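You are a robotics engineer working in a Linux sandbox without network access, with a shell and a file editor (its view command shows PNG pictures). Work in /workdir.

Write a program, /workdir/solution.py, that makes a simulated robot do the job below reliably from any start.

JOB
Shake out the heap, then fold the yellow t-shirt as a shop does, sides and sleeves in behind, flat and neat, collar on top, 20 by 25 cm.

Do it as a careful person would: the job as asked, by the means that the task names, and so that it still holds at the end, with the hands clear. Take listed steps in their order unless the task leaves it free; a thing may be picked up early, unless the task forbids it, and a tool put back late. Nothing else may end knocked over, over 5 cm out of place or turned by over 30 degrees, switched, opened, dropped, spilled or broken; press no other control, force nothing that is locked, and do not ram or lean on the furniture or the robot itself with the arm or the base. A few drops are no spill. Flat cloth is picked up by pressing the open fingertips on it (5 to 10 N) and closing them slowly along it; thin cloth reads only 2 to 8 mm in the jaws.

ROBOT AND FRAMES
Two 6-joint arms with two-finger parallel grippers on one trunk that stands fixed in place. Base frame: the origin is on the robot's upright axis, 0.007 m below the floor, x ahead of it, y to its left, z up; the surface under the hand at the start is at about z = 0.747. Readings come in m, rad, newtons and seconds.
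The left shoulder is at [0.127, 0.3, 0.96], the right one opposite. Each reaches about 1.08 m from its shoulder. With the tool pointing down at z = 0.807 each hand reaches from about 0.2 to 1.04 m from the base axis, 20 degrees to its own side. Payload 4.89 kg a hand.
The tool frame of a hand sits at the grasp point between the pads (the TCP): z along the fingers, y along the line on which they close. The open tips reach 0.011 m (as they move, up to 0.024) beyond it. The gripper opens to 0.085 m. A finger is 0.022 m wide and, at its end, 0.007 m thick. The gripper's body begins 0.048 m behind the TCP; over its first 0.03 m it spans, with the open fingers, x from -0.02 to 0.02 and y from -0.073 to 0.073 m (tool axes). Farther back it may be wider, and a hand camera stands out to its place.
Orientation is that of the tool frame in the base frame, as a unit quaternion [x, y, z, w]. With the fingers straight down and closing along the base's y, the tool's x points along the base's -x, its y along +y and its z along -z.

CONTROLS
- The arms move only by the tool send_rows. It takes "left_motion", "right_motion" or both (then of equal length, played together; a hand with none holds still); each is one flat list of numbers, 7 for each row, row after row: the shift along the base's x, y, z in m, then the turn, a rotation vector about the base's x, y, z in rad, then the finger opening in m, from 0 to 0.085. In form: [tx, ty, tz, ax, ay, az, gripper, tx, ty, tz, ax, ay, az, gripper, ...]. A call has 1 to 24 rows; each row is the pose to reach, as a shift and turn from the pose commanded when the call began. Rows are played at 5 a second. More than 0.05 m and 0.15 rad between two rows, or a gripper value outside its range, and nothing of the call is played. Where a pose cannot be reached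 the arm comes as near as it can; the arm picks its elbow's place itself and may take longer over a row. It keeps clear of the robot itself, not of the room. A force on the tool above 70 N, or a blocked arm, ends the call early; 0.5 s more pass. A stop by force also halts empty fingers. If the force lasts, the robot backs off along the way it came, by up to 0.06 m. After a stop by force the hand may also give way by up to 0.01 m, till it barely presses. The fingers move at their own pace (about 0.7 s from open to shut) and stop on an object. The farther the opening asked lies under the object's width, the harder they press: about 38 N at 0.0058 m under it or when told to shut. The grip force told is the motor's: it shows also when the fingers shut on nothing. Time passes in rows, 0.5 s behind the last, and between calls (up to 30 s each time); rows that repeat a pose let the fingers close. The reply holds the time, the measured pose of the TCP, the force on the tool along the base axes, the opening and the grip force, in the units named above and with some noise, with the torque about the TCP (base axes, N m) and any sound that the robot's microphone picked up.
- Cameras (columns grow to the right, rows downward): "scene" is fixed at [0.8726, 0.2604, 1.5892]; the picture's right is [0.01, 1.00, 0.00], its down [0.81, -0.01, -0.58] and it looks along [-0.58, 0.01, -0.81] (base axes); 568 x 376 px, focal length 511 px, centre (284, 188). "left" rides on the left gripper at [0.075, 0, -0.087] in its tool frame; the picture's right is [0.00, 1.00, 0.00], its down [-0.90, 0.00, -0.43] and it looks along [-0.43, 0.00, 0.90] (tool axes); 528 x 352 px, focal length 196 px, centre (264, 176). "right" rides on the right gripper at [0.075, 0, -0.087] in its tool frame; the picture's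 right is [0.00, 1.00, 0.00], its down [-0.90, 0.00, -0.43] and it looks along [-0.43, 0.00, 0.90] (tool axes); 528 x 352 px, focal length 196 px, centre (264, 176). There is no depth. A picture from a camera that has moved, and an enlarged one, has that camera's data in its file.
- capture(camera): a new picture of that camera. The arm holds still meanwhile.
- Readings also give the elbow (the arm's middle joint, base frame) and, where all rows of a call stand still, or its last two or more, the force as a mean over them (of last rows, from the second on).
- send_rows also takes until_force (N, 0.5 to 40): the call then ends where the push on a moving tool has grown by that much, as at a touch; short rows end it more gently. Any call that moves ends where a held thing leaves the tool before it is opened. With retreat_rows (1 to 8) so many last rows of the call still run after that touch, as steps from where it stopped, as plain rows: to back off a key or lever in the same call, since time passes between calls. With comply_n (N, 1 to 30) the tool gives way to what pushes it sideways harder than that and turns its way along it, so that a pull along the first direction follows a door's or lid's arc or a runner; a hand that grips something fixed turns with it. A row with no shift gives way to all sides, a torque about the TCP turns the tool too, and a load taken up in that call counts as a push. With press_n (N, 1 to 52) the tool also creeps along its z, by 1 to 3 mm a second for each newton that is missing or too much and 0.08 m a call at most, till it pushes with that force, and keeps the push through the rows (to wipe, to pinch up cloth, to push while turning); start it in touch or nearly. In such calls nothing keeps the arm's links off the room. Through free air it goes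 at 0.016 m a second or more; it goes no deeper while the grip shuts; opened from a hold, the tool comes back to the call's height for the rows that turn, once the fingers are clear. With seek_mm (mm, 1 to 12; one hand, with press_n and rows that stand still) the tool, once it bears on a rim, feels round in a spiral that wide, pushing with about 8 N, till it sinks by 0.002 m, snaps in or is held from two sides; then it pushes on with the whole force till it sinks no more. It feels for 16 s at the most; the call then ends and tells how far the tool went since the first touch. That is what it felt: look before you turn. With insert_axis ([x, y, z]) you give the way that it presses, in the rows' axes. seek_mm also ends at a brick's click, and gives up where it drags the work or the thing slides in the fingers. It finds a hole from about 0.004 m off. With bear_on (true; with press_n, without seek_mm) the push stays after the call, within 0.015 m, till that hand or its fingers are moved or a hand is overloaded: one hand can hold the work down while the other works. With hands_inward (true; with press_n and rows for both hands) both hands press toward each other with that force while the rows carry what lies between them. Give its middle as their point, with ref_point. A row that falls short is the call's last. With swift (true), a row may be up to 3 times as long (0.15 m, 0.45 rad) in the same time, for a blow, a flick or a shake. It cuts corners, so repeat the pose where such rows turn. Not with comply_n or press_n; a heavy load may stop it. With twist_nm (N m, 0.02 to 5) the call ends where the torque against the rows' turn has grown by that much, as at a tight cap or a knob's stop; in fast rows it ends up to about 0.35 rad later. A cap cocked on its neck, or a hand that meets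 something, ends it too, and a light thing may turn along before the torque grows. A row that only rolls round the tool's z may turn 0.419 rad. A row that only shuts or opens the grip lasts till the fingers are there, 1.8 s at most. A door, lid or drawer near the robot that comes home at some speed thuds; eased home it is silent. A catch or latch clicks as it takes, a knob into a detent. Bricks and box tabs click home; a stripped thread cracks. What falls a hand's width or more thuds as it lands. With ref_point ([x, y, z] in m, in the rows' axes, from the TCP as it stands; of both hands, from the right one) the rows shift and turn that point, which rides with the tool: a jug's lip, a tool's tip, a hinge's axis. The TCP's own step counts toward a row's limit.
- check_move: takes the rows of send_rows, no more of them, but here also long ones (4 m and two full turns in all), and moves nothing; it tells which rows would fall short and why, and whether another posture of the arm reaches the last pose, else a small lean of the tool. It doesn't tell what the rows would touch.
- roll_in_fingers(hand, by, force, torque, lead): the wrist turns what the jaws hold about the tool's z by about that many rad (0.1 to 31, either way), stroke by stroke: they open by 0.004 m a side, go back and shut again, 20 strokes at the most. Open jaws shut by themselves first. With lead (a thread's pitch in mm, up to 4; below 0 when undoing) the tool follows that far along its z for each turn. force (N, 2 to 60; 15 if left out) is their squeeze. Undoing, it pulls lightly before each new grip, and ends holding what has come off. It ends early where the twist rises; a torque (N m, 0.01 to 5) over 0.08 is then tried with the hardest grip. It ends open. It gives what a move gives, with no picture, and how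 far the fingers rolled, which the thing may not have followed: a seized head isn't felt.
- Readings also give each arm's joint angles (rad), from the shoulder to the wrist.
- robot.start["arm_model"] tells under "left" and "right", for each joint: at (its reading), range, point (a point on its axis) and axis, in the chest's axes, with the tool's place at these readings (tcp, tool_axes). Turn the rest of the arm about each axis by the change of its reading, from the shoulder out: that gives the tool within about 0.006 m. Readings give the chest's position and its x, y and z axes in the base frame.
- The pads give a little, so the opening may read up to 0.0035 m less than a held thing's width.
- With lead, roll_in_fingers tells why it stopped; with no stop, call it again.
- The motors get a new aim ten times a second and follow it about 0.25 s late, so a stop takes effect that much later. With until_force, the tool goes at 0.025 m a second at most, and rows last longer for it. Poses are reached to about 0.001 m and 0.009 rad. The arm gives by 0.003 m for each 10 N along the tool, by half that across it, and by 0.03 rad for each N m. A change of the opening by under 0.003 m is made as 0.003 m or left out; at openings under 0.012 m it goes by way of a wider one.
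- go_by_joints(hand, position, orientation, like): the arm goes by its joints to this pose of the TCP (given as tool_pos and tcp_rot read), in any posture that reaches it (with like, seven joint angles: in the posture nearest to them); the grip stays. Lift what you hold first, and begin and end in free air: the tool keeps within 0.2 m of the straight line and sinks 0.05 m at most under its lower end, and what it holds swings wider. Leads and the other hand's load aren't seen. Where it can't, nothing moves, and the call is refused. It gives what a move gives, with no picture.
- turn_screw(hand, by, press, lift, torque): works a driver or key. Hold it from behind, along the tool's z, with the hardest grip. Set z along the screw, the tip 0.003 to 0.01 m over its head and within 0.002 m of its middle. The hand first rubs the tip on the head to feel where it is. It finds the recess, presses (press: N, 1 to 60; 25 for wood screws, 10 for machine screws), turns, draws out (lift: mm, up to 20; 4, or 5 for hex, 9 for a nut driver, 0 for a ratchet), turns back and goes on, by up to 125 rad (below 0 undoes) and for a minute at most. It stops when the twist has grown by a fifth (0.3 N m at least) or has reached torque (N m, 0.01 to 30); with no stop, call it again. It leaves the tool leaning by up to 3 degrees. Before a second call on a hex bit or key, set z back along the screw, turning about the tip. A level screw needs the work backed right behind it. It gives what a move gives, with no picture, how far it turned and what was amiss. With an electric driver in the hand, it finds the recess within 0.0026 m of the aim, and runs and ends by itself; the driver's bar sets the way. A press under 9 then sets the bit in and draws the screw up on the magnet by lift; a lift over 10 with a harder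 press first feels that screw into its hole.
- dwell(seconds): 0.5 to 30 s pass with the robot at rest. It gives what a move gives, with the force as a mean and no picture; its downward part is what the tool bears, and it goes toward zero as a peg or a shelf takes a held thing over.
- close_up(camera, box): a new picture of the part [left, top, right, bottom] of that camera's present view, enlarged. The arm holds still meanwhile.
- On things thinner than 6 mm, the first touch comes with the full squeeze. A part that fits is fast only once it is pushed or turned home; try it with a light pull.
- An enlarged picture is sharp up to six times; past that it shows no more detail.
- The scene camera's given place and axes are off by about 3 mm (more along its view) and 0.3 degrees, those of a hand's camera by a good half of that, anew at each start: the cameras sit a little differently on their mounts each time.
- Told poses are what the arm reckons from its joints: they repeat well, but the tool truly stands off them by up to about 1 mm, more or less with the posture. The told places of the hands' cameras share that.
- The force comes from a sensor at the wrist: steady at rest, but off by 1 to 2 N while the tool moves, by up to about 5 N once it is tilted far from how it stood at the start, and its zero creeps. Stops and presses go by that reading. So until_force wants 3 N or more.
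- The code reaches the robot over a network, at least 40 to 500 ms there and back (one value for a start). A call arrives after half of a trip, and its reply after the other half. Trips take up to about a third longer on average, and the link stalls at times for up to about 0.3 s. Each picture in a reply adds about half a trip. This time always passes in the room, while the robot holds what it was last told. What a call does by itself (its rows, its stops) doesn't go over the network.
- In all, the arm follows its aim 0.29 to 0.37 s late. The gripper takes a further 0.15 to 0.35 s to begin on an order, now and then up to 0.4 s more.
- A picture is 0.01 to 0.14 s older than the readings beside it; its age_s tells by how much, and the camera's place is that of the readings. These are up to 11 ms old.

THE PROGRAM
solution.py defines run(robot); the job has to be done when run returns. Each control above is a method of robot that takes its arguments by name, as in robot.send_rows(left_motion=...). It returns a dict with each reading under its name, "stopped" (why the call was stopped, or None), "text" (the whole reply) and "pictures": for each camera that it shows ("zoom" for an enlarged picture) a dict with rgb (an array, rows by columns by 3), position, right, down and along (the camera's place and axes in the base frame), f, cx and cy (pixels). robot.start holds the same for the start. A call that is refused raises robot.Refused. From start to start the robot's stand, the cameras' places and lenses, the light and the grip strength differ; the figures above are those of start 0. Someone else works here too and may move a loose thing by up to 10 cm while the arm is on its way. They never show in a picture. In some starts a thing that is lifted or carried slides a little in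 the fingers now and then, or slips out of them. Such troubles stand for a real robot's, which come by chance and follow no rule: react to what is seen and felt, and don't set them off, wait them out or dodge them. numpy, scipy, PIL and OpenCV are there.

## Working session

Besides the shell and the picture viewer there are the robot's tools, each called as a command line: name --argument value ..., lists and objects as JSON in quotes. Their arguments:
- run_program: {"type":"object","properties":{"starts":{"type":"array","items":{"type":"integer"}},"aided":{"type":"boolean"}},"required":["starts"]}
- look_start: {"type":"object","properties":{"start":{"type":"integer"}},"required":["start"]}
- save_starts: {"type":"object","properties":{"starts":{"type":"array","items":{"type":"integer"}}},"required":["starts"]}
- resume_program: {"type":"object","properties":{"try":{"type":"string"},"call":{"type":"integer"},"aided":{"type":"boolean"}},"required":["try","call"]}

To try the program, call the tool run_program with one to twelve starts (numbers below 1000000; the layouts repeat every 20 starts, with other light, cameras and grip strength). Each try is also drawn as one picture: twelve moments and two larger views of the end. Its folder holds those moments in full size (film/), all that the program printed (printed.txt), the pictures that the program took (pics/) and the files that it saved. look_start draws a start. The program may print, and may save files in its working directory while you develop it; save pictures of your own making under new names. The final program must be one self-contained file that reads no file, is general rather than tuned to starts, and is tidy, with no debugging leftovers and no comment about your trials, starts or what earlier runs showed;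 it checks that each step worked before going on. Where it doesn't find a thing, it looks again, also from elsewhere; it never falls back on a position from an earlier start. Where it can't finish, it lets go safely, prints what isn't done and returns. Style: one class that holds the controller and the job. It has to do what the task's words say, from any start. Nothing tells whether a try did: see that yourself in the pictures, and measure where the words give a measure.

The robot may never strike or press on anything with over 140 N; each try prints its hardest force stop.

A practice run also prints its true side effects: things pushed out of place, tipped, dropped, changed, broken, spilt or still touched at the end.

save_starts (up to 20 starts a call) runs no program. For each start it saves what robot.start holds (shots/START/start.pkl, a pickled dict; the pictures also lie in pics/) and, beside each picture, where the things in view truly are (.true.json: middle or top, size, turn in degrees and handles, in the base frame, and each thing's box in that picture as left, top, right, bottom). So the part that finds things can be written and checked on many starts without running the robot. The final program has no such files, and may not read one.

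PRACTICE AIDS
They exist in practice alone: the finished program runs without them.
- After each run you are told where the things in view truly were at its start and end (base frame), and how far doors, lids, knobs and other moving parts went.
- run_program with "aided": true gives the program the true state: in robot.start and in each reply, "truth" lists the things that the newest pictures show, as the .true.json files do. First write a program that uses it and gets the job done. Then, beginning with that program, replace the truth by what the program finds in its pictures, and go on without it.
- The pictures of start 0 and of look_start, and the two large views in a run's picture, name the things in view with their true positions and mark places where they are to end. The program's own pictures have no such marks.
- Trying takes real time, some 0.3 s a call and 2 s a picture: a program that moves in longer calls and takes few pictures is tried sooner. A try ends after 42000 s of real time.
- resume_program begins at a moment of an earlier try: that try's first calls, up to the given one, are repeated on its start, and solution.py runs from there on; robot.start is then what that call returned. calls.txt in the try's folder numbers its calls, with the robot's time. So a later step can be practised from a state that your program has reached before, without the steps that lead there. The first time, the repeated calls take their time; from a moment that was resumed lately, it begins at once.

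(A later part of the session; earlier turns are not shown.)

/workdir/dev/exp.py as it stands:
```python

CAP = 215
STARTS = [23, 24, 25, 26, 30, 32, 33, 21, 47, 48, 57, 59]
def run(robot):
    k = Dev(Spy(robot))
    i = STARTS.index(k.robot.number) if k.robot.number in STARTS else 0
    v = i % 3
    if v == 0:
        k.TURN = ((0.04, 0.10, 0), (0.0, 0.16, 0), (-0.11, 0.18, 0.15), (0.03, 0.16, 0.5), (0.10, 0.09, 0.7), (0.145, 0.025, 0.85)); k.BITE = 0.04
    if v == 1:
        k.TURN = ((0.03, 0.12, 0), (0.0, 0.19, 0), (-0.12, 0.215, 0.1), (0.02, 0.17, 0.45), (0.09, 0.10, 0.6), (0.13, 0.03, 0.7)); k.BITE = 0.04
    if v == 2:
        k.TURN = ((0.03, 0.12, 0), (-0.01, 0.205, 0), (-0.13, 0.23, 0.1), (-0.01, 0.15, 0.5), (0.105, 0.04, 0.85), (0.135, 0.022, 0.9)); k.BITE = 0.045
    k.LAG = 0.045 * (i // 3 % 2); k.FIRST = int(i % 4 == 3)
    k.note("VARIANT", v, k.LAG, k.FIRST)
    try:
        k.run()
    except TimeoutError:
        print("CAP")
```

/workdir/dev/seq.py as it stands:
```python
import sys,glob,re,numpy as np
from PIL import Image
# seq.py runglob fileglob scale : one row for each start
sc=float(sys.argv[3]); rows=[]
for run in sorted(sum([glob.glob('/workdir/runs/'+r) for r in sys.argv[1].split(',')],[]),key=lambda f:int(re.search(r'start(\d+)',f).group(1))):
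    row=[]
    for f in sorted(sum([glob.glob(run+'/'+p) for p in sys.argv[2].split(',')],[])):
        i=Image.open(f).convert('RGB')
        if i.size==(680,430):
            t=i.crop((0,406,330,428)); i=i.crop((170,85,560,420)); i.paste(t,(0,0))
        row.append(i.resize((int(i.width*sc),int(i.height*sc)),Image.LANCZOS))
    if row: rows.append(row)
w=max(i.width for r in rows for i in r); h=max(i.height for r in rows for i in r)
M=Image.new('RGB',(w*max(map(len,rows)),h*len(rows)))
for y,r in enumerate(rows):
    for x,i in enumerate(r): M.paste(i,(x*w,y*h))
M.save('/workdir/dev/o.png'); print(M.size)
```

View /workdir/dev/o.png

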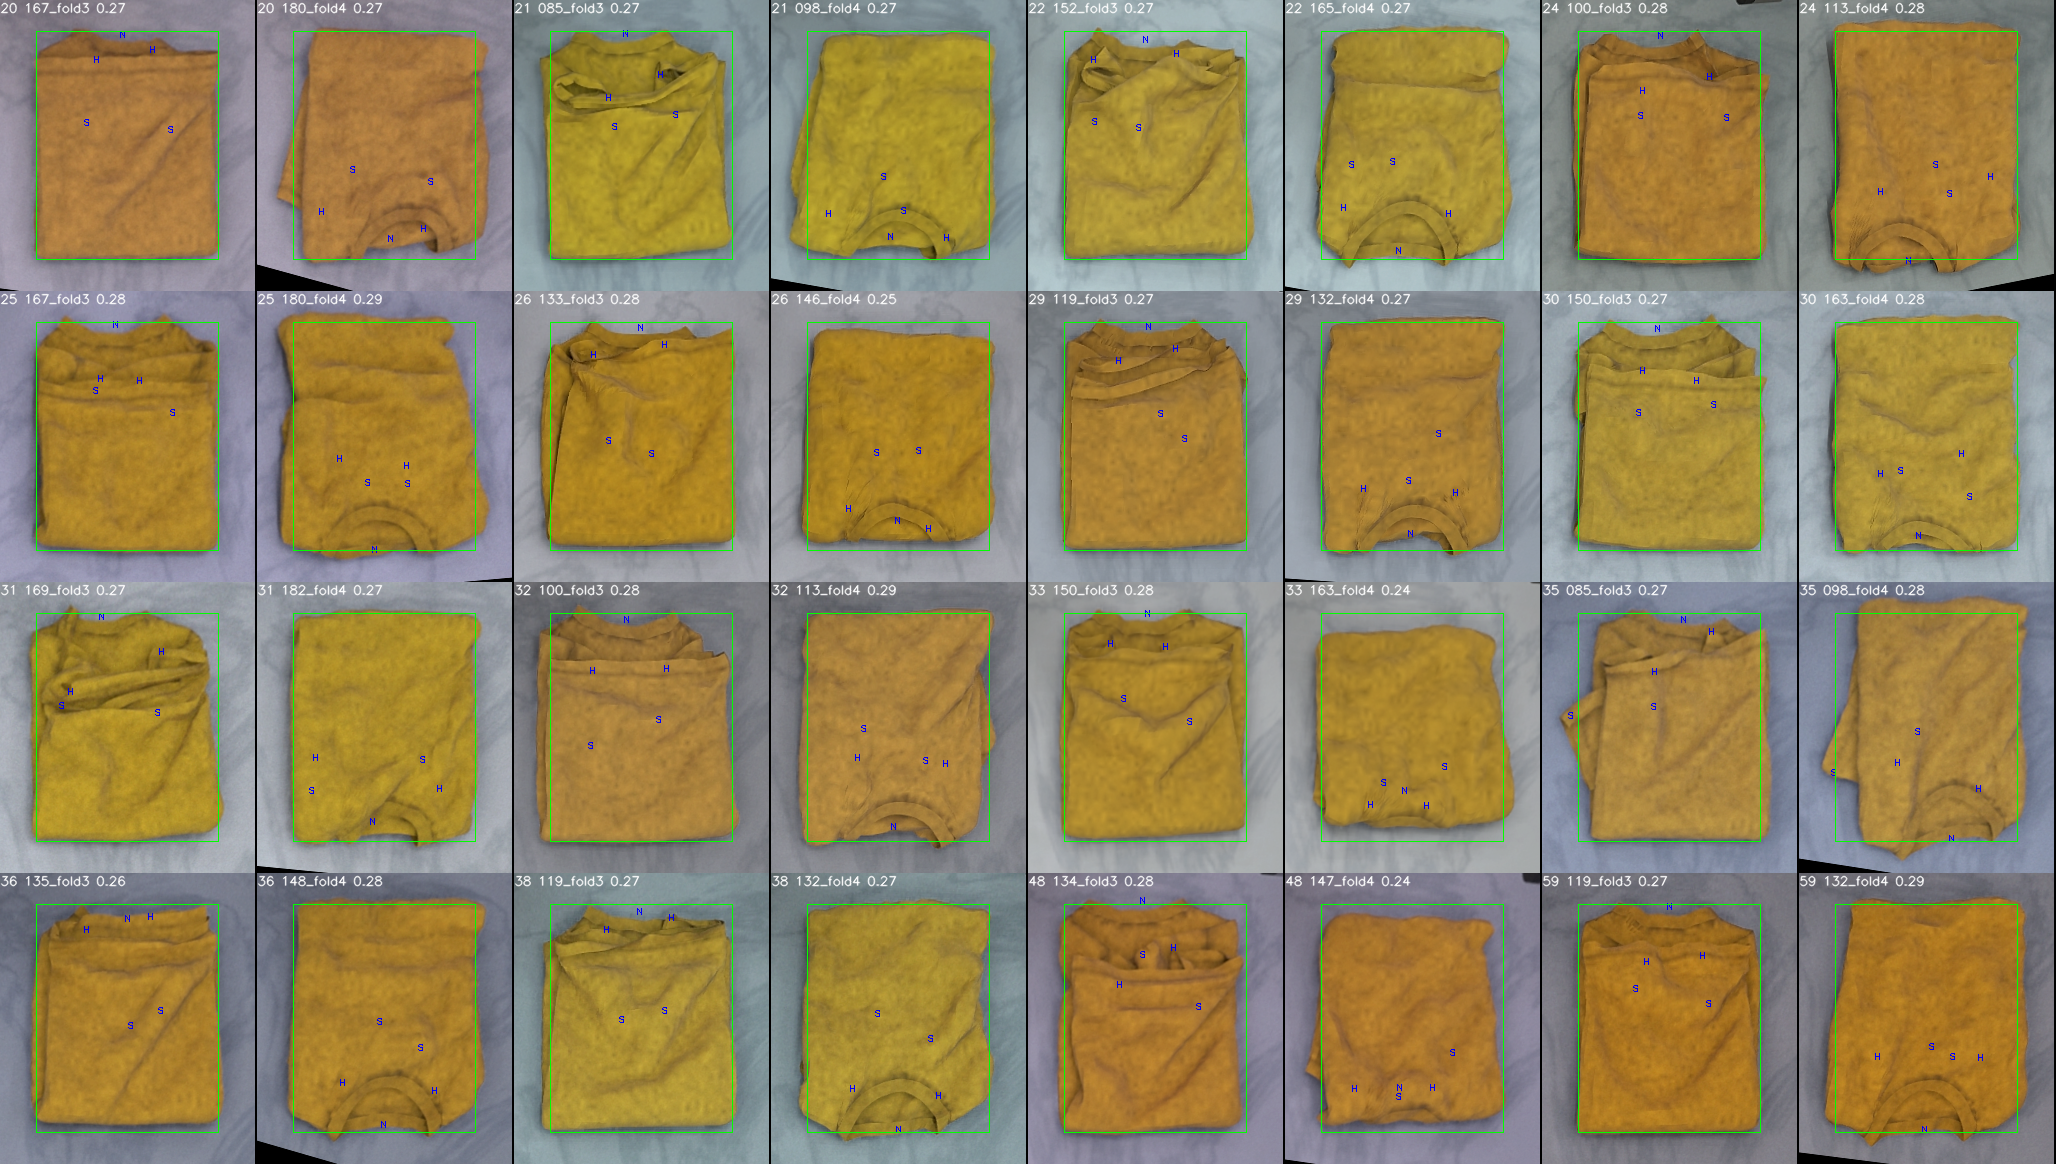

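View /workdir/runs/011_start36/film.png

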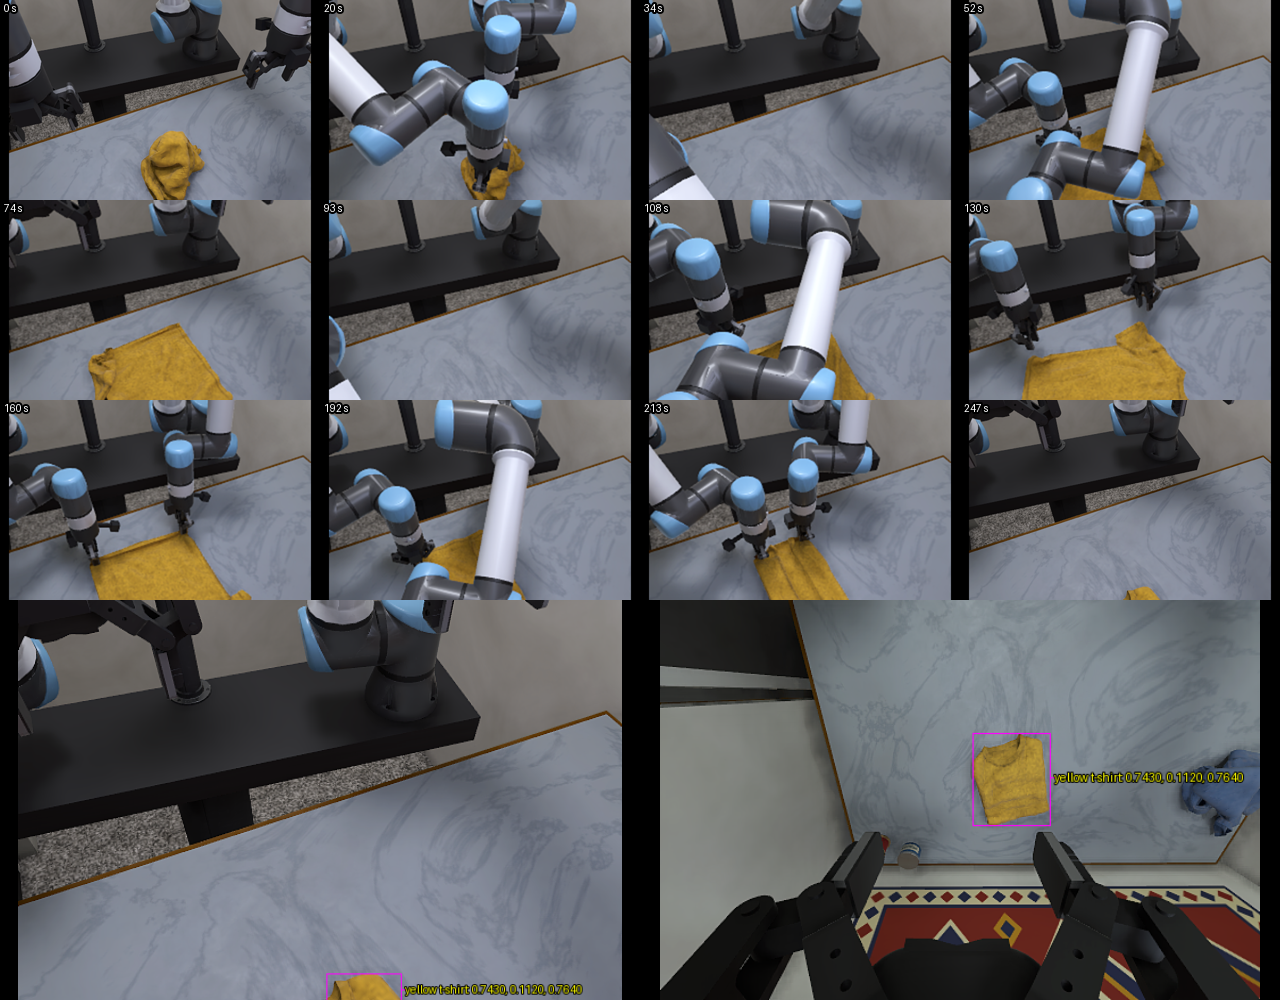

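```bash
cd /workdir; python3 dev/seq.py '012_start23,012_start47,012_start57,012_start25,012_start26' 'v*.png' 0.5; grep -h "^      !" runs/012_*/log.txt | sed -E 's/[0-9.]+/N/g' | sort | uniq -c | sort -rn | cut -c1-260 | head -20
```

```text
(2535, 835)
     45       ! stopped in row N (right hand): the force on the tool changed by as much as was asked; the commanded pose now lies on the row's line, as far along as the tool got
     21       ! stopped in row N (left hand): the force on the tool changed by as much as was asked; the commanded pose now lies on the row's line, as far along as the tool got
```

View /workdir/dev/o.png

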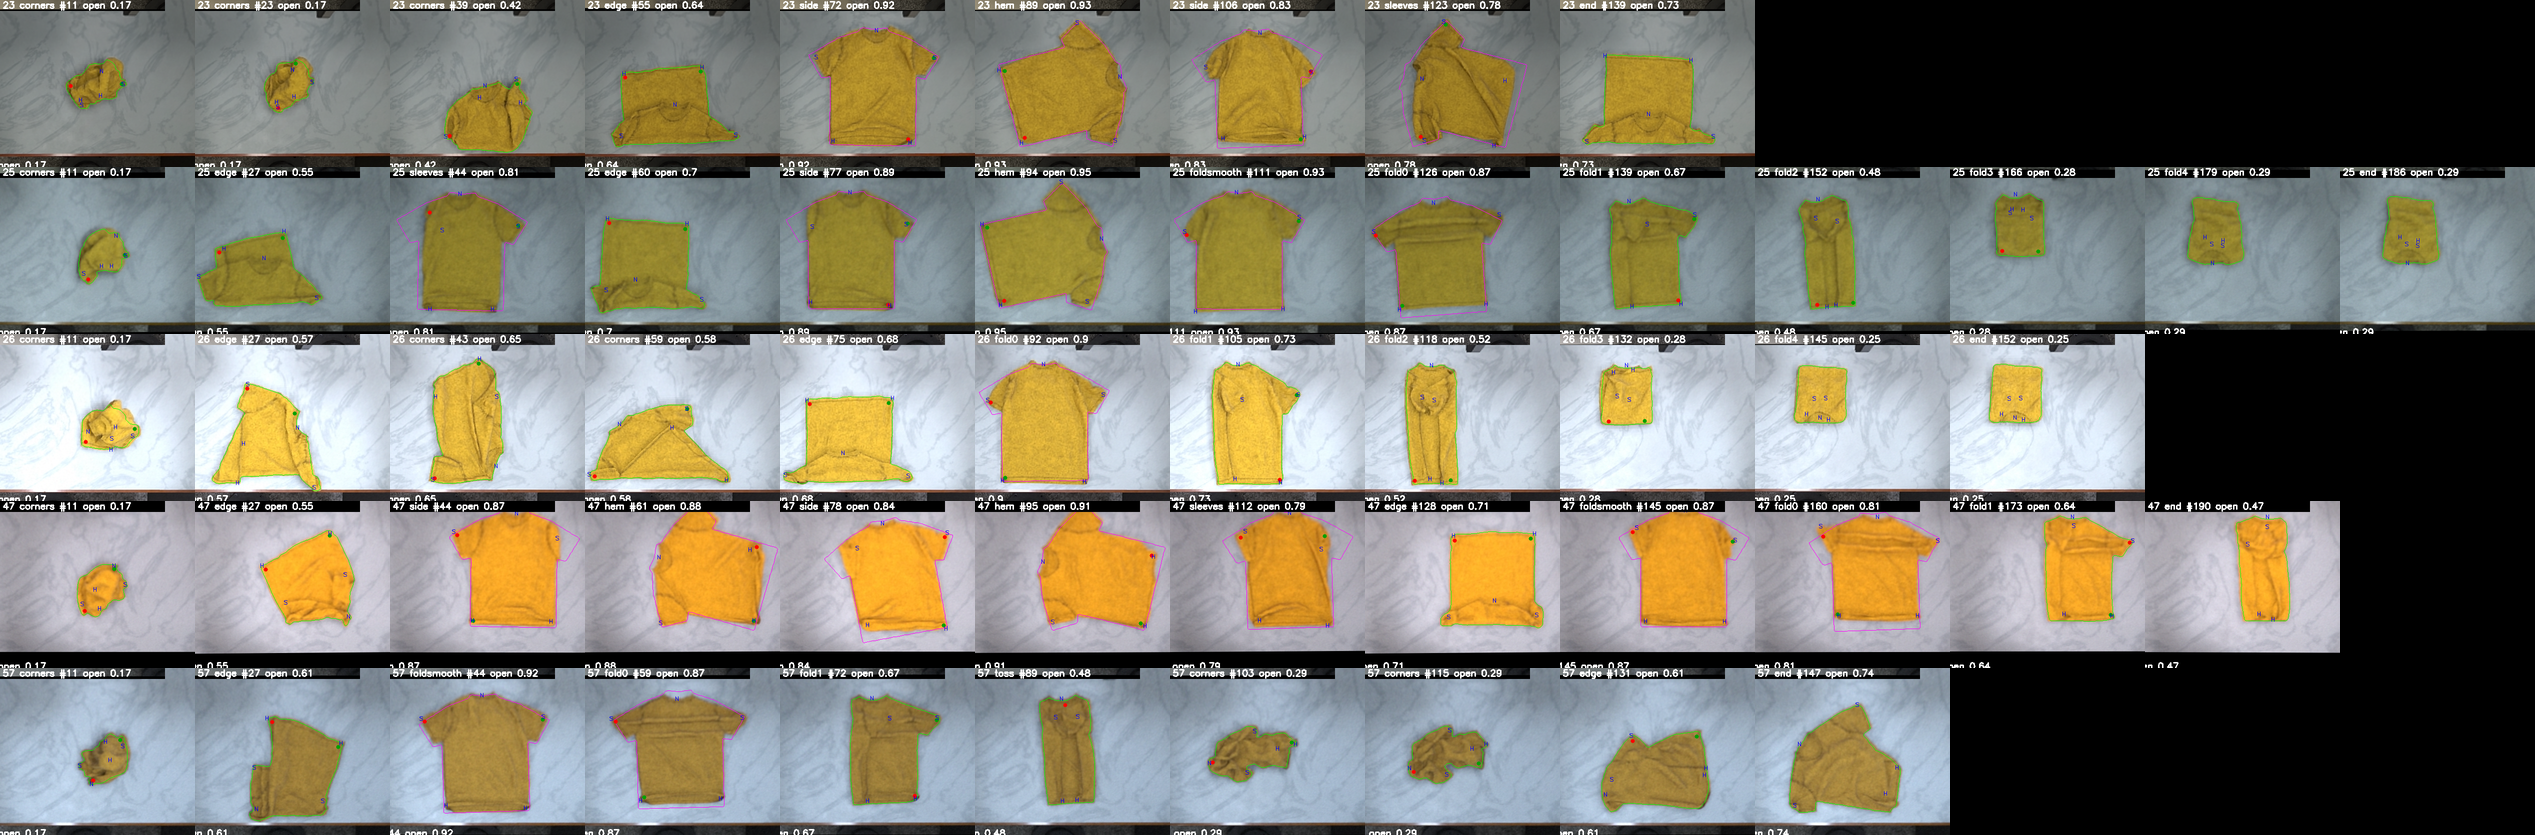

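```bash
cd /workdir; ls; ls dev; cat dev/build.sh dev/final.sh; wc dev/main.py; cat dev/main.py | head -420
```

```text
dev
pics
runs
shots
solution.py
start0
bank.pkl
bank.py
base.py
build.sh
core.py
dbg.py
e1.py
e2.py
e3.py
e4.py
e5.py
exp.py
final.sh
job.py
job_008.py
kin.py
lib.py
load.txt
m_left0.png
m_left1.png
m_right0.png
m_right1.png
m_scene0.png
m_scene1.png
main.py
main_011.py
mock.py
mont.py
o.png
o2.png
old_solution.py
ortho0.py
see.py
seq.py
spy.py
sum.sh
t_all.py
t_body.py
t_check.py
t_check2.py
t_end.py
t_fit.py
t_flat.py
t_folds.py
t_hem.py
t_neck.py
t_neck2.py
t_open.py
t_pair.py
t_pol.py
t_shape.py
t_table.py
t_wall.py
tail.py
cd /workdir; cat dev/main.py dev/spy.py dev/exp.py > solution.py
cd /workdir; cat dev/main.py dev/tail.py > solution.py
  878  5645 46930 dev/main.py
"""Shakes out a heaped t-shirt and folds it as a shop does.

The shirt is lifted, stretched, shaken and drawn down onto the table until it lies flat, face down, with its hem
toward the robot. Then both sides are folded in, the hem is folded up, and the packet is turned over.

All planning is in the table's frame: from the middle of its near edge, x away from the robot, y to the left, z up.
A pose is (x, y, z, yaw, lean about x, lean about y) of a hand whose fingers point down.
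A spot is a place on the cloth and the way along the table in which the fingers gather it.
A lie is (x, y, angle) of the shirt's pattern on the table.
"""
from itertools import combinations, permutations, product

import cv2
import numpy as np
from scipy import ndimage
from scipy.optimize import least_squares
from scipy.spatial import KDTree
from scipy.spatial.transform import Rotation

WIDTH, LENGTH = 0.20, 0.25
SPRING = 0.012  # how much wider than between its fold lines the packet comes to lie

HANDS = ("left", "right")
SIDE = {"left": 1.0, "right": -1.0}
TOOL_DOWN = Rotation.from_quat([0, 1, 0, 0])
OPEN = 0.085
TIP, HOVER, HANG, LOOKOUT = 0.023, 0.16, 0.53, 0.56  # heights of the TCP over the table
HAND_BALLS = np.array([(0, 0, -0.264, 0.046), (0, 0, -0.185, 0.044), (-0.015, 0, -0.13, 0.045), (0, 0, -0.08, 0.036),
                       (0.075, 0, -0.095, 0.03), (0, 0.045, -0.06, 0.025), (0, -0.045, -0.06, 0.025), (0, 0, 0, 0.025)])

TABLE_DEPTH, TABLE_HALF_WIDTH = 0.80, 0.68
AWAY = np.array([1.0, 0.0])
PIXEL, MAP_SHAPE = 0.002, (430, 680)
YELLOW = 0.42

# The shirt's pattern: u across the chest, v up from the top of the collar.
HEM, SLEEVE = np.array([0.172, -0.465]), np.array([0.262, -0.107])
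HALF = np.array([(0.05, 0.007), (0.062, -0.008), (0.143, -0.036), SLEEVE, (0.207, -0.198), (0.172, -0.19), HEM])
PATTERN = np.vstack([[(0.0, 0.0)], HALF, HALF[::-1] * [-1, 1]])
MIDDLE = np.array([0.0, -0.22])
AREA = 0.183


def unit(v):
    return np.asarray(v, float) / max(np.linalg.norm(v), 1e-9)


def perp(v):
    return np.array([-v[1], v[0]])


def bearing(v):
    return np.arctan2(v[1], v[0])


def wrap(angle):
    return (angle + np.pi) % (2 * np.pi) - np.pi


def turned(points, angle):
    c, s = np.cos(angle), np.sin(angle)
    return np.stack([c * points[..., 0] - s * points[..., 1], s * points[..., 0] + c * points[..., 1]], -1)


def along_outline(polygon, count):
    ring = np.vstack([polygon, polygon[:1]])
    marks = np.r_[0, np.cumsum(np.linalg.norm(np.diff(ring, axis=0), axis=1))]
    return np.stack([np.interp(np.linspace(0, marks[-1], count, endpoint=False), marks, c) for c in ring.T], -1)


def signed_distance(mask):
    inside, outside = (cv2.distanceTransform(m.astype("u1"), cv2.DIST_L2, cv2.DIST_MASK_PRECISE) for m in (mask, ~mask))
    return PIXEL * np.where(mask, 0.5 - inside, outside - 0.5).astype("f4")


def lookup(field, cells):
    flat = cells.reshape(-1, cells.shape[-2], 2).astype("f4")
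    return np.concatenate([cv2.remap(field, flat[k:k + 30000], None, cv2.INTER_LINEAR, borderMode=cv2.BORDER_REPLICATE)
                           for k in range(0, len(flat), 30000)]).reshape(cells.shape[:-1])


def to_cell(xy):
    return ([TABLE_DEPTH, TABLE_HALF_WIDTH] - np.asarray(xy, float))[..., ::-1] / PIXEL


def from_cell(cell):
    return [TABLE_DEPTH, TABLE_HALF_WIDTH] - np.asarray(cell, float)[..., ::-1] * PIXEL


class ShirtFolder:
    """The controller and the job. A step that fails raises RuntimeError."""

    def __init__(self, robot):
        cv2.setNumThreads(1)
        self.robot, self.state = robot, robot.start
        self.grip = {hand: OPEN for hand in HANDS}
        self.turn, self.origin = Rotation.identity(), np.array([0.0, 0.0, 0.747])
        self.near, self.mid = 0.0, 0.0  # where the middle of the hem is laid
        self.level, self.view = 0.003, None  # of the last look: the cloth's height and the left hand's picture
        self.mask = self.field = self.outline = self.cloth = None
        self.held = []  # where the hands last let go
        self.looked_again = False
        self.axis = AWAY  # from the hem to the collar
        sheet = np.zeros((500, 500), "u1")
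        cv2.fillPoly(sheet, [np.round(((PATTERN - MIDDLE) / PIXEL + 250) * 16).astype("i4")], 1, shift=4)
        self.sheet = signed_distance(sheet > 0) + PIXEL / 2

    # ---- frames and the arms' shape

    def to_base(self, points):
        return np.asarray(points, float) @ self.turn.as_matrix().T + self.origin

    def to_table(self, points):
        return (np.asarray(points, float) - self.origin) @ self.turn.as_matrix()

    def pose(self, hand):
        rot = self.turn.inv() * Rotation.from_quat(self.state[hand + "_tcp_rot"]) * TOOL_DOWN.inv()
        yaw = wrap(2 * np.arctan2(*rot.as_quat()[2:]))
        lean = (rot * Rotation.from_rotvec([0, 0, -yaw])).as_rotvec()
        return np.r_[self.to_table(self.state[hand + "_tool_pos"]), yaw, lean[:2]]

    def poses(self, hands=HANDS):
        return {hand: self.pose(hand) for hand in hands}

    @staticmethod
    def rotation(pose):
        return Rotation.from_rotvec([pose[4], pose[5], 0]) * Rotation.from_rotvec([0, 0, pose[3]]) * TOOL_DOWN

    def shoulder(self, hand):
        return self.to_table([0.06, 0.42 * SIDE[hand], 0.96])

    def arm(self, hand, pose):
        """The ends of the upper arm and of the forearm, the wrist's middle joint, and how far the arm is stretched."""
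        side, foot = SIDE[hand], self.shoulder(hand)
        along = self.rotation(pose).apply([0, 0, 1])
        wrist = pose[:3] - 0.242 * along
        swivel = bearing(wrist - foot) + side * np.arcsin(min(0.134 / np.linalg.norm((wrist - foot)[:2]), 1))
        out = np.array([np.cos(swivel), np.sin(swivel), 0])
        across = np.r_[perp(out), 0]
        knuckle = wrist - 0.1 * unit(np.cross(along, across))
        far, high = (knuckle - foot) @ out, knuckle[2] - foot[2]
        stretch = np.hypot(far, high)
        bend = np.arccos(np.clip((stretch ** 2 + 0.425 ** 2 - 0.392 ** 2) / (0.85 * stretch), -1, 1))
        rise = np.arctan2(high, far) + bend
        elbow = foot + 0.425 * np.r_[np.cos(rise) * out[:2], np.sin(rise)]
        inset = 0.138 * side * across
        return (foot - inset, elbow - inset, elbow, knuckle + 0.127 * side * across, knuckle), stretch

    def at(self, hand, xy, z, yaw=0.0, lean=(0.0, 0.0)):
        """A pose, leant further as far as the arm's reach needs."""
        outward = -perp(unit(np.asarray(xy) - self.shoulder(hand)[:2]))
        pose = np.r_[xy, z, yaw, lean]
        for _ in range(34):
            stretch = self.arm(hand, pose)[1]
            if 0.17 < stretch < 0.80:
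                break
            pose[4:] += 0.05 * outward * np.sign(stretch - 0.5)
        return pose

    def shifted(self, hand, pose, way, rise):
        return self.at(hand, pose[:2] + way, pose[2] + rise, pose[3], pose[4:])

    def balls(self, hand, pose):
        """The arm as rows of centre and radius: five for the upper arm, six for the forearm, then wrist and hand."""
        root, upper, elbow, forearm, knuckle = self.arm(hand, pose)[0]
        centres = np.vstack([np.linspace(root, upper, 6)[1:], np.linspace(elbow, forearm, 6), (forearm + knuckle) / 2,
                             knuckle, pose[:3] + self.rotation(pose).apply(HAND_BALLS[:, :3])])
        return np.c_[centres, [0.056] * 4 + [0.084, 0.061] + [0.056] * 4 + [0.047] * 3 + list(HAND_BALLS[:, 3])]

    def room(self, poses):
        """The least gap that the arms leave to each other, themselves, the trunk, the walls and the wrists' stops."""
        def gap(a, b):
            return (np.linalg.norm(a[:, None, :3] - b[:, :3], axis=-1) - a[:, None, 3] - b[:, 3]).min()

        arms = {hand: self.balls(hand, poses[hand]) for hand in HANDS}
        gaps = [gap(*arms.values())]
        for hand, balls in arms.items():
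            x, y, _, radii = balls.T
            yaw, swivel = poses[hand][3], bearing(balls[13, :3] - self.shoulder(hand))
            gaps += [gap(balls[:4], balls[12:]),
                     (np.minimum(TABLE_HALF_WIDTH + 0.045 - np.abs(y), TABLE_DEPTH + 0.01 - x) - radii).min(),
                     (np.linalg.norm(self.to_base(balls[5:, :3])[:, :2], axis=1) - radii[5:]).min() - 0.08,
                     0.3 * (2.9 - max(abs(yaw), abs(yaw - swivel)))]
        return min(gaps)

    def rooms(self, ways):
        return np.array([self.room(dict(zip(ways, poses))) for poses in zip(*ways.values())])

    # ---- moving

    def motions(self, ways):
        motions = {}
        for hand, way in ways.items():
            here = self.state[hand + "_tool_pos"]
            back = Rotation.from_quat(self.state[hand + "_tcp_rot"]).inv()
            rows = [[*(self.to_base(pose[:3]) - here), *(self.turn * self.rotation(pose) * back).as_rotvec(),
                     self.grip[hand]] for pose in way]
            motions[hand + "_motion"] = np.ravel(rows).tolist()
        return motions

    def cut(self, ways, step, turn):
        """Cuts ways (hand -> poses, as many for each hand) into rows of an even pace."""
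        ways = {hand: np.array([self.pose(hand), *way]) for hand, way in ways.items()}
        rows = 1e-6
        for way in ways.values():
            legs = np.diff(way, axis=0)
            shift, yaw, lean = (np.linalg.norm(part, axis=1) for part in np.split(legs, [3, 4], axis=1))
            spin = np.hypot(yaw, lean) + 0.5 * np.minimum(yaw, lean)
            rows = np.maximum(rows, np.maximum(shift / step, spin / turn))
        marks = np.r_[0, np.cumsum(rows)]
        times = np.linspace(0, marks[-1], int(np.ceil(marks[-1])) + 1)[1:]
        return {hand: np.stack([np.interp(times, marks, c) for c in way.T], -1) for hand, way in ways.items()}

    def play(self, rows, **options):
        """Plays rows and checks that the hands arrived. With until_force, tells whether they met something."""
        for first in range(0, max(map(len, rows.values())), 24):
            part = {hand: way[first:first + 24] for hand, way in rows.items()}
            self.state = self.robot.send_rows(**self.motions(part), **options)
            if self.state["stopped"]:
                if "until_force" in options:
                    return True
                raise RuntimeError(f"a move was stopped ({self.state['stopped']})")
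            if any(np.linalg.norm(self.pose(hand)[:3] - way[-1][:3]) > 0.02 for hand, way in part.items()):
                raise RuntimeError("a hand fell short of its aim")
        return False

    def move(self, ways, step=0.045, **options):
        swift = step > 0.05
        return self.play(self.cut(ways, step, 0.3 if swift else 0.13), swift=swift, **options)

    def clear(self, ways):
        return "fall short" not in self.robot.check_move(**self.motions(ways))["text"]

    def routes(self, goals):
        """Ways through the air to these poses, with both hands at once or one after the other; the roomiest first."""
        def tightness(ways):
            return (np.minimum(self.rooms(self.cut(ways, 0.06, 0.3)) - 0.035, 0) ** 2).sum()

        stations = {hand: (pose, self.shifted(hand, pose, 0, max(HOVER - pose[2], 0)), goals[hand])
                    for hand, pose in self.poses().items()}
        both, early, late = (1, 2), (1, 2, 2, 2), (0, 0, 1, 2)
        return sorted(({hand: [stations[hand][k] for k in order] for hand, order in zip(HANDS, orders)}
                       for orders in ((both, both), (early, late), (late, early))), key=tightness)

    def travel(self, goals, opening):
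        ways = next(filter(self.clear, self.routes(goals)), None)
        if ways is None:
            raise RuntimeError("the arms are in each other's way")
        self.grip = {hand: opening for hand in HANDS}
        self.move(ways, 0.10 if self.rooms(self.cut(ways, 0.06, 0.3)).min() > 0.025 else 0.045)

    # ---- seeing

    def capture(self, hand):
        return self.robot.capture(camera=hand)["pictures"][hand]

    @staticmethod
    def project(pic, points):
        rays = points - pic["position"]
        depth = np.maximum(rays @ pic["along"], 1e-3)
        return pic["cx"] + pic["f"] * (rays @ pic["right"]) / depth, pic["cy"] + pic["f"] * (rays @ pic["down"]) / depth

    def sample(self, pic, image, xy, z):
        """What an image taken by this camera shows at these places, and which of them are in its view."""
        col, row = self.project(pic, self.to_base(np.dstack([xy, np.full(xy.shape[:2], z)])))
        seen = (col >= 0) & (row >= 0) & (col <= image.shape[1] - 1) & (row <= image.shape[0] - 1)
        return cv2.remap(image, col.astype("f4"), row.astype("f4"), cv2.INTER_LINEAR), seen

    def find_table(self, pics):
        """Sets the table's frame from its brown rim."""
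        self.turn, self.origin = Rotation.identity(), self.origin * [0, 0, 1]
        step = 0.004
        xs, ys = np.arange(0.05, 1.1, step), np.arange(-1.1, 1.1, step)
        grid = np.dstack(np.meshgrid(xs, ys, indexing="ij"))
        rims = []
        for pic in pics:
            rgb = cv2.GaussianBlur(pic["rgb"].astype("f4"), (0, 0), 0.7) + 8
            rim = cv2.morphologyEx(np.log(rgb[..., 0] / rgb[..., 2]), cv2.MORPH_TOPHAT, np.ones((9, 9), "u1"))
            rims.append(np.minimum(rim, 0.3))

        def rim_map(places):
            views = [self.sample(pic, rim, places, 0.0) for pic, rim in zip(pics, rims)]
            return np.nan_to_num(np.fmin.reduce([np.where(seen, view, np.nan) for view, seen in views]))

        front, yaw = xs < 0.6, 0.0
        for offsets in (np.arange(-24, 25, 1.0), np.arange(-0.75, 0.8, 0.25)):
            yaw = max(yaw + np.radians(offsets), key=lambda angle: rim_map(turned(grid[front], angle)).sum(1).max())
        rim = rim_map(turned(grid, yaw))
        row = int(np.argmax(rim[front].sum(1)))
        sides = np.percentile(rim[row:row + int(0.6 / step)], 40, axis=0)
        left, right = ys[np.argmax(sides * (ys > 0.2))], ys[np.argmax(sides * (ys < -0.2))]
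        if abs((left - right) / 2 - TABLE_HALF_WIDTH) > 0.05:
            return False
        self.turn = Rotation.from_rotvec([0, 0, yaw])
        self.origin = self.turn.apply([xs[row], (left + right) / 2, self.origin[2]])
        return True

    def tint(self, pic):
        """How much yellower than the table each cell of the map is; NaN out of view and behind the fingers."""
        places = from_cell(np.dstack(np.indices(MAP_SHAPE)[::-1]))
        rgb, seen = self.sample(pic, pic["rgb"], places, self.level)
        rows, cols = np.indices(pic["rgb"].shape[:2])
        down, aside = (rows - pic["cy"]) / pic["f"], np.abs(cols - pic["cx"]) / pic["f"]
        free = ((down < 0.09) | (aside < 0.28) & (down < 0.42)).astype("u1")
        seen &= self.sample(pic, free, places, self.level)[0] > 0
        rgb = cv2.GaussianBlur(rgb.astype("f4"), (0, 0), 0.8) + 4
        tint = np.log((rgb[..., 0] + rgb[..., 1]) / (2 * rgb[..., 2]))
        top = tint[10:390, 15:-15][(seen & (rgb.min(-1) > 30))[10:390, 15:-15]]
        table = np.median(top[top < np.percentile(top, 20) + 0.2]) if top.size else 0.0
        return np.where(seen, tint - table, np.nan)

    def find_shirt(self, pics):
        """Sets the shirt's mask, its cells, its outline and the distance from that. Tells whether it is in view."""
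        mask = (np.nan_to_num(np.fmin.reduce([self.tint(pic) for pic in pics])) > YELLOW).astype("u1")
        mask[:4] = 0
        mask = cv2.morphologyEx(mask, cv2.MORPH_OPEN, cv2.getStructuringElement(cv2.MORPH_ELLIPSE, (7, 7)))
        labels = ndimage.label(mask)[0]
        sizes = np.bincount(labels.ravel(), minlength=2)[1:]
        if sizes.max() * PIXEL ** 2 < 0.008:
            return False
        self.view, self.mask = pics[0], ndimage.binary_fill_holes(labels == 1 + np.argmax(sizes))
        contours = cv2.findContours(self.mask.astype("u1"), cv2.RETR_EXTERNAL, cv2.CHAIN_APPROX_NONE)[0]
        self.outline = from_cell(max(contours, key=len)[:, 0])
        self.cloth = from_cell(np.argwhere(self.mask)[:, ::-1])
        self.field = signed_distance(self.mask)
        return True

    def outside_shirt(self, xy):
        return lookup(self.field, to_cell(xy))

    def survey(self):
        """Finds the table and the heap, feels the table's height, and chooses the place to work at."""
        for x, y, z in ((0.36, 0.17, 0.615), (0.30, 0.26, 0.66), (0.48, 0.12, 0.66)):
            lookouts = {hand: self.to_table([x, y * SIDE[hand], 0])[:2] for hand in HANDS}
            self.travel({hand: self.at(hand, xy, z) for hand, xy in lookouts.items()}, OPEN)
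            pics = [self.capture(hand) for hand in HANDS]
            if self.find_table(pics) and self.find_shirt(pics):
                break
        else:
            raise RuntimeError("the table with the shirt on it was not found")
        self.feel_table()
        self.find_table(pics)
        self.mid = np.clip(0.6 * self.to_table([0.6, 0, 0])[1], -0.15, 0.06)
        self.near = np.clip(0.42 - self.to_base([0, self.mid, 0])[0], 0.065, 0.16)

    def feel_table(self):
        places = np.array(list(product((0.2, 0.25, 0.3, 0.35), np.arange(-0.39, -0.05, 0.03))))
        place = places[np.argmax(np.minimum(self.outside_shirt(places), 0.15) + 0.1 * places[:, 1])]
        self.grip["right"] = 0.035
        self.move({"right": [self.at("right", place, 0.25), self.at("right", place, 0.07)]})
        if not self.move({"right": [self.at("right", place, -0.02)]}, until_force=4.0):
            raise RuntimeError("the table's top was not felt")
        self.origin[2] += self.pose("right")[2] - TIP

    def look(self, level=0.003):
        """Looks at the shirt, whose edge is about this high, with both hands from above."""
        self.level = level
        for ahead, aside in ((0.14, 0.15), (0.3, 0.25), (0.05, 0.2)):
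            self.travel({hand: self.at(hand, (self.near + ahead, self.mid + aside * SIDE[hand]), LOOKOUT)
                         for hand in HANDS}, OPEN)
            if self.find_shirt([self.capture(hand) for hand in HANDS]):
                return
        raise RuntimeError("the shirt is not to be seen on the table")

    def drift(self, hand, place):
        """How far the cloth round a place lies from where it was last seen, and what share of it looks different."""
        tint = self.tint(self.capture(hand))
        col, row = np.round(to_cell(place)).astype(int) + 100
        now = np.pad(np.nan_to_num(np.sign(tint - YELLOW)), 100)[row - 40:row + 41, col - 40:col + 41]
        was = 2.0 * np.pad(self.mask, 100)[row - 60:row + 61, col - 60:col + 61] - 1
        alike = cv2.matchTemplate(was.astype("f4"), now.astype("f4"), cv2.TM_CCORR) / max(np.abs(now).sum(), 1)
        best = np.unravel_index(np.argmax(alike - 0.002 * np.hypot(*(np.indices(alike.shape) - 20))), alike.shape)
        return (np.array(best) - 20) * PIXEL, (1 - alike[best]) / 2

    def neckline(self, top):
        """How clearly the arc of the front neckline shows below the top of the collar, from 0 to 1."""
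        u, v = np.meshgrid(np.arange(-80, 80) / 1000, np.arange(35, -115, -1) / 1000)
        places = top + u[..., None] * perp(self.axis) + v[..., None] * self.axis
        centre = self.to_base([*(top - 0.04 * self.axis), self.level])
        col, row = self.project(self.view, centre)
        half = 0.09 * self.view["f"] / np.linalg.norm(centre - self.view["position"])
        height, width = self.view["rgb"].shape[:2]
        box = np.clip([col - 1.5 * half, row - half, col + 1.5 * half, row + half], 0, [width - 1, height - 1] * 2)
        pic = self.robot.close_up(camera="left", box=box.astype(int).tolist())["pictures"]["zoom"]
        rgb, seen = self.sample(pic, cv2.GaussianBlur(pic["rgb"].astype("f4"), (0, 0), 1.0), places, self.level)
        light = np.log(rgb[..., :2].mean(-1) + 4)
        tint = cv2.blur(light - np.log(rgb[..., 2] + 4), (3, 3))
        cloth = (tint > 0.55 * np.median(tint[90:120, 50:110])) | ~seen & (v < -0.03)
        cloth = cv2.morphologyEx(cloth.astype("u1"), cv2.MORPH_CLOSE, np.ones((5, 5), "u1"))
        deep = (cv2.distanceTransform(cloth, cv2.DIST_L2, 5) > 25) & ndimage.binary_erosion(seen, iterations=6)
        down, right = np.gradient(cv2.GaussianBlur(light, (0, 0), 1.2))
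        best = 0.0
        for radius, slant in product((20, 30, 45, 70), (-0.25, 0, 0.25)):
            edges = []
            for angle in slant + np.arange(-23, 24, 2) / radius:
                darker = np.clip(-25 * (right * np.sin(angle) + down * np.cos(angle)), -1, 1) * deep
                offset = radius * np.array([np.cos(slant) - np.cos(angle), np.sin(slant) - np.sin(angle)])
                edges.append(np.roll(darker, np.round(offset).astype(int), (0, 1)))
            thirds = ndimage.maximum_filter1d(np.reshape(edges, (3, -1, *deep.shape)).mean(1), 3, axis=1)
            best = max(best, (thirds.min(0) + thirds.mean(0))[55:125, 50:110].max() / 2)
        return best

    # ---- the shape of what is seen

    def share(self):
        """How much of the flat shirt's area the cloth covers."""
        return len(self.cloth) * PIXEL ** 2 / AREA

    def sharpness(self, tips):
        """0 on a straight edge, 0.5 at a square corner."""
        tree = KDTree(self.cloth)
        return 1 - sum(tree.query_ball_point(tips, r, return_length=True) * (PIXEL / r) ** 2 for r in (0.04, 0.08)) / np.pi

    def inward(self, tip):
        return unit(self.cloth[np.linalg.norm(self.cloth - tip, axis=1) < 0.05].mean(0) - tip)

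    def corners(self):
        """The corners of the outline, each with its sharpness, the sharpest first."""
        tips = self.outline[::2]
        found = []
```

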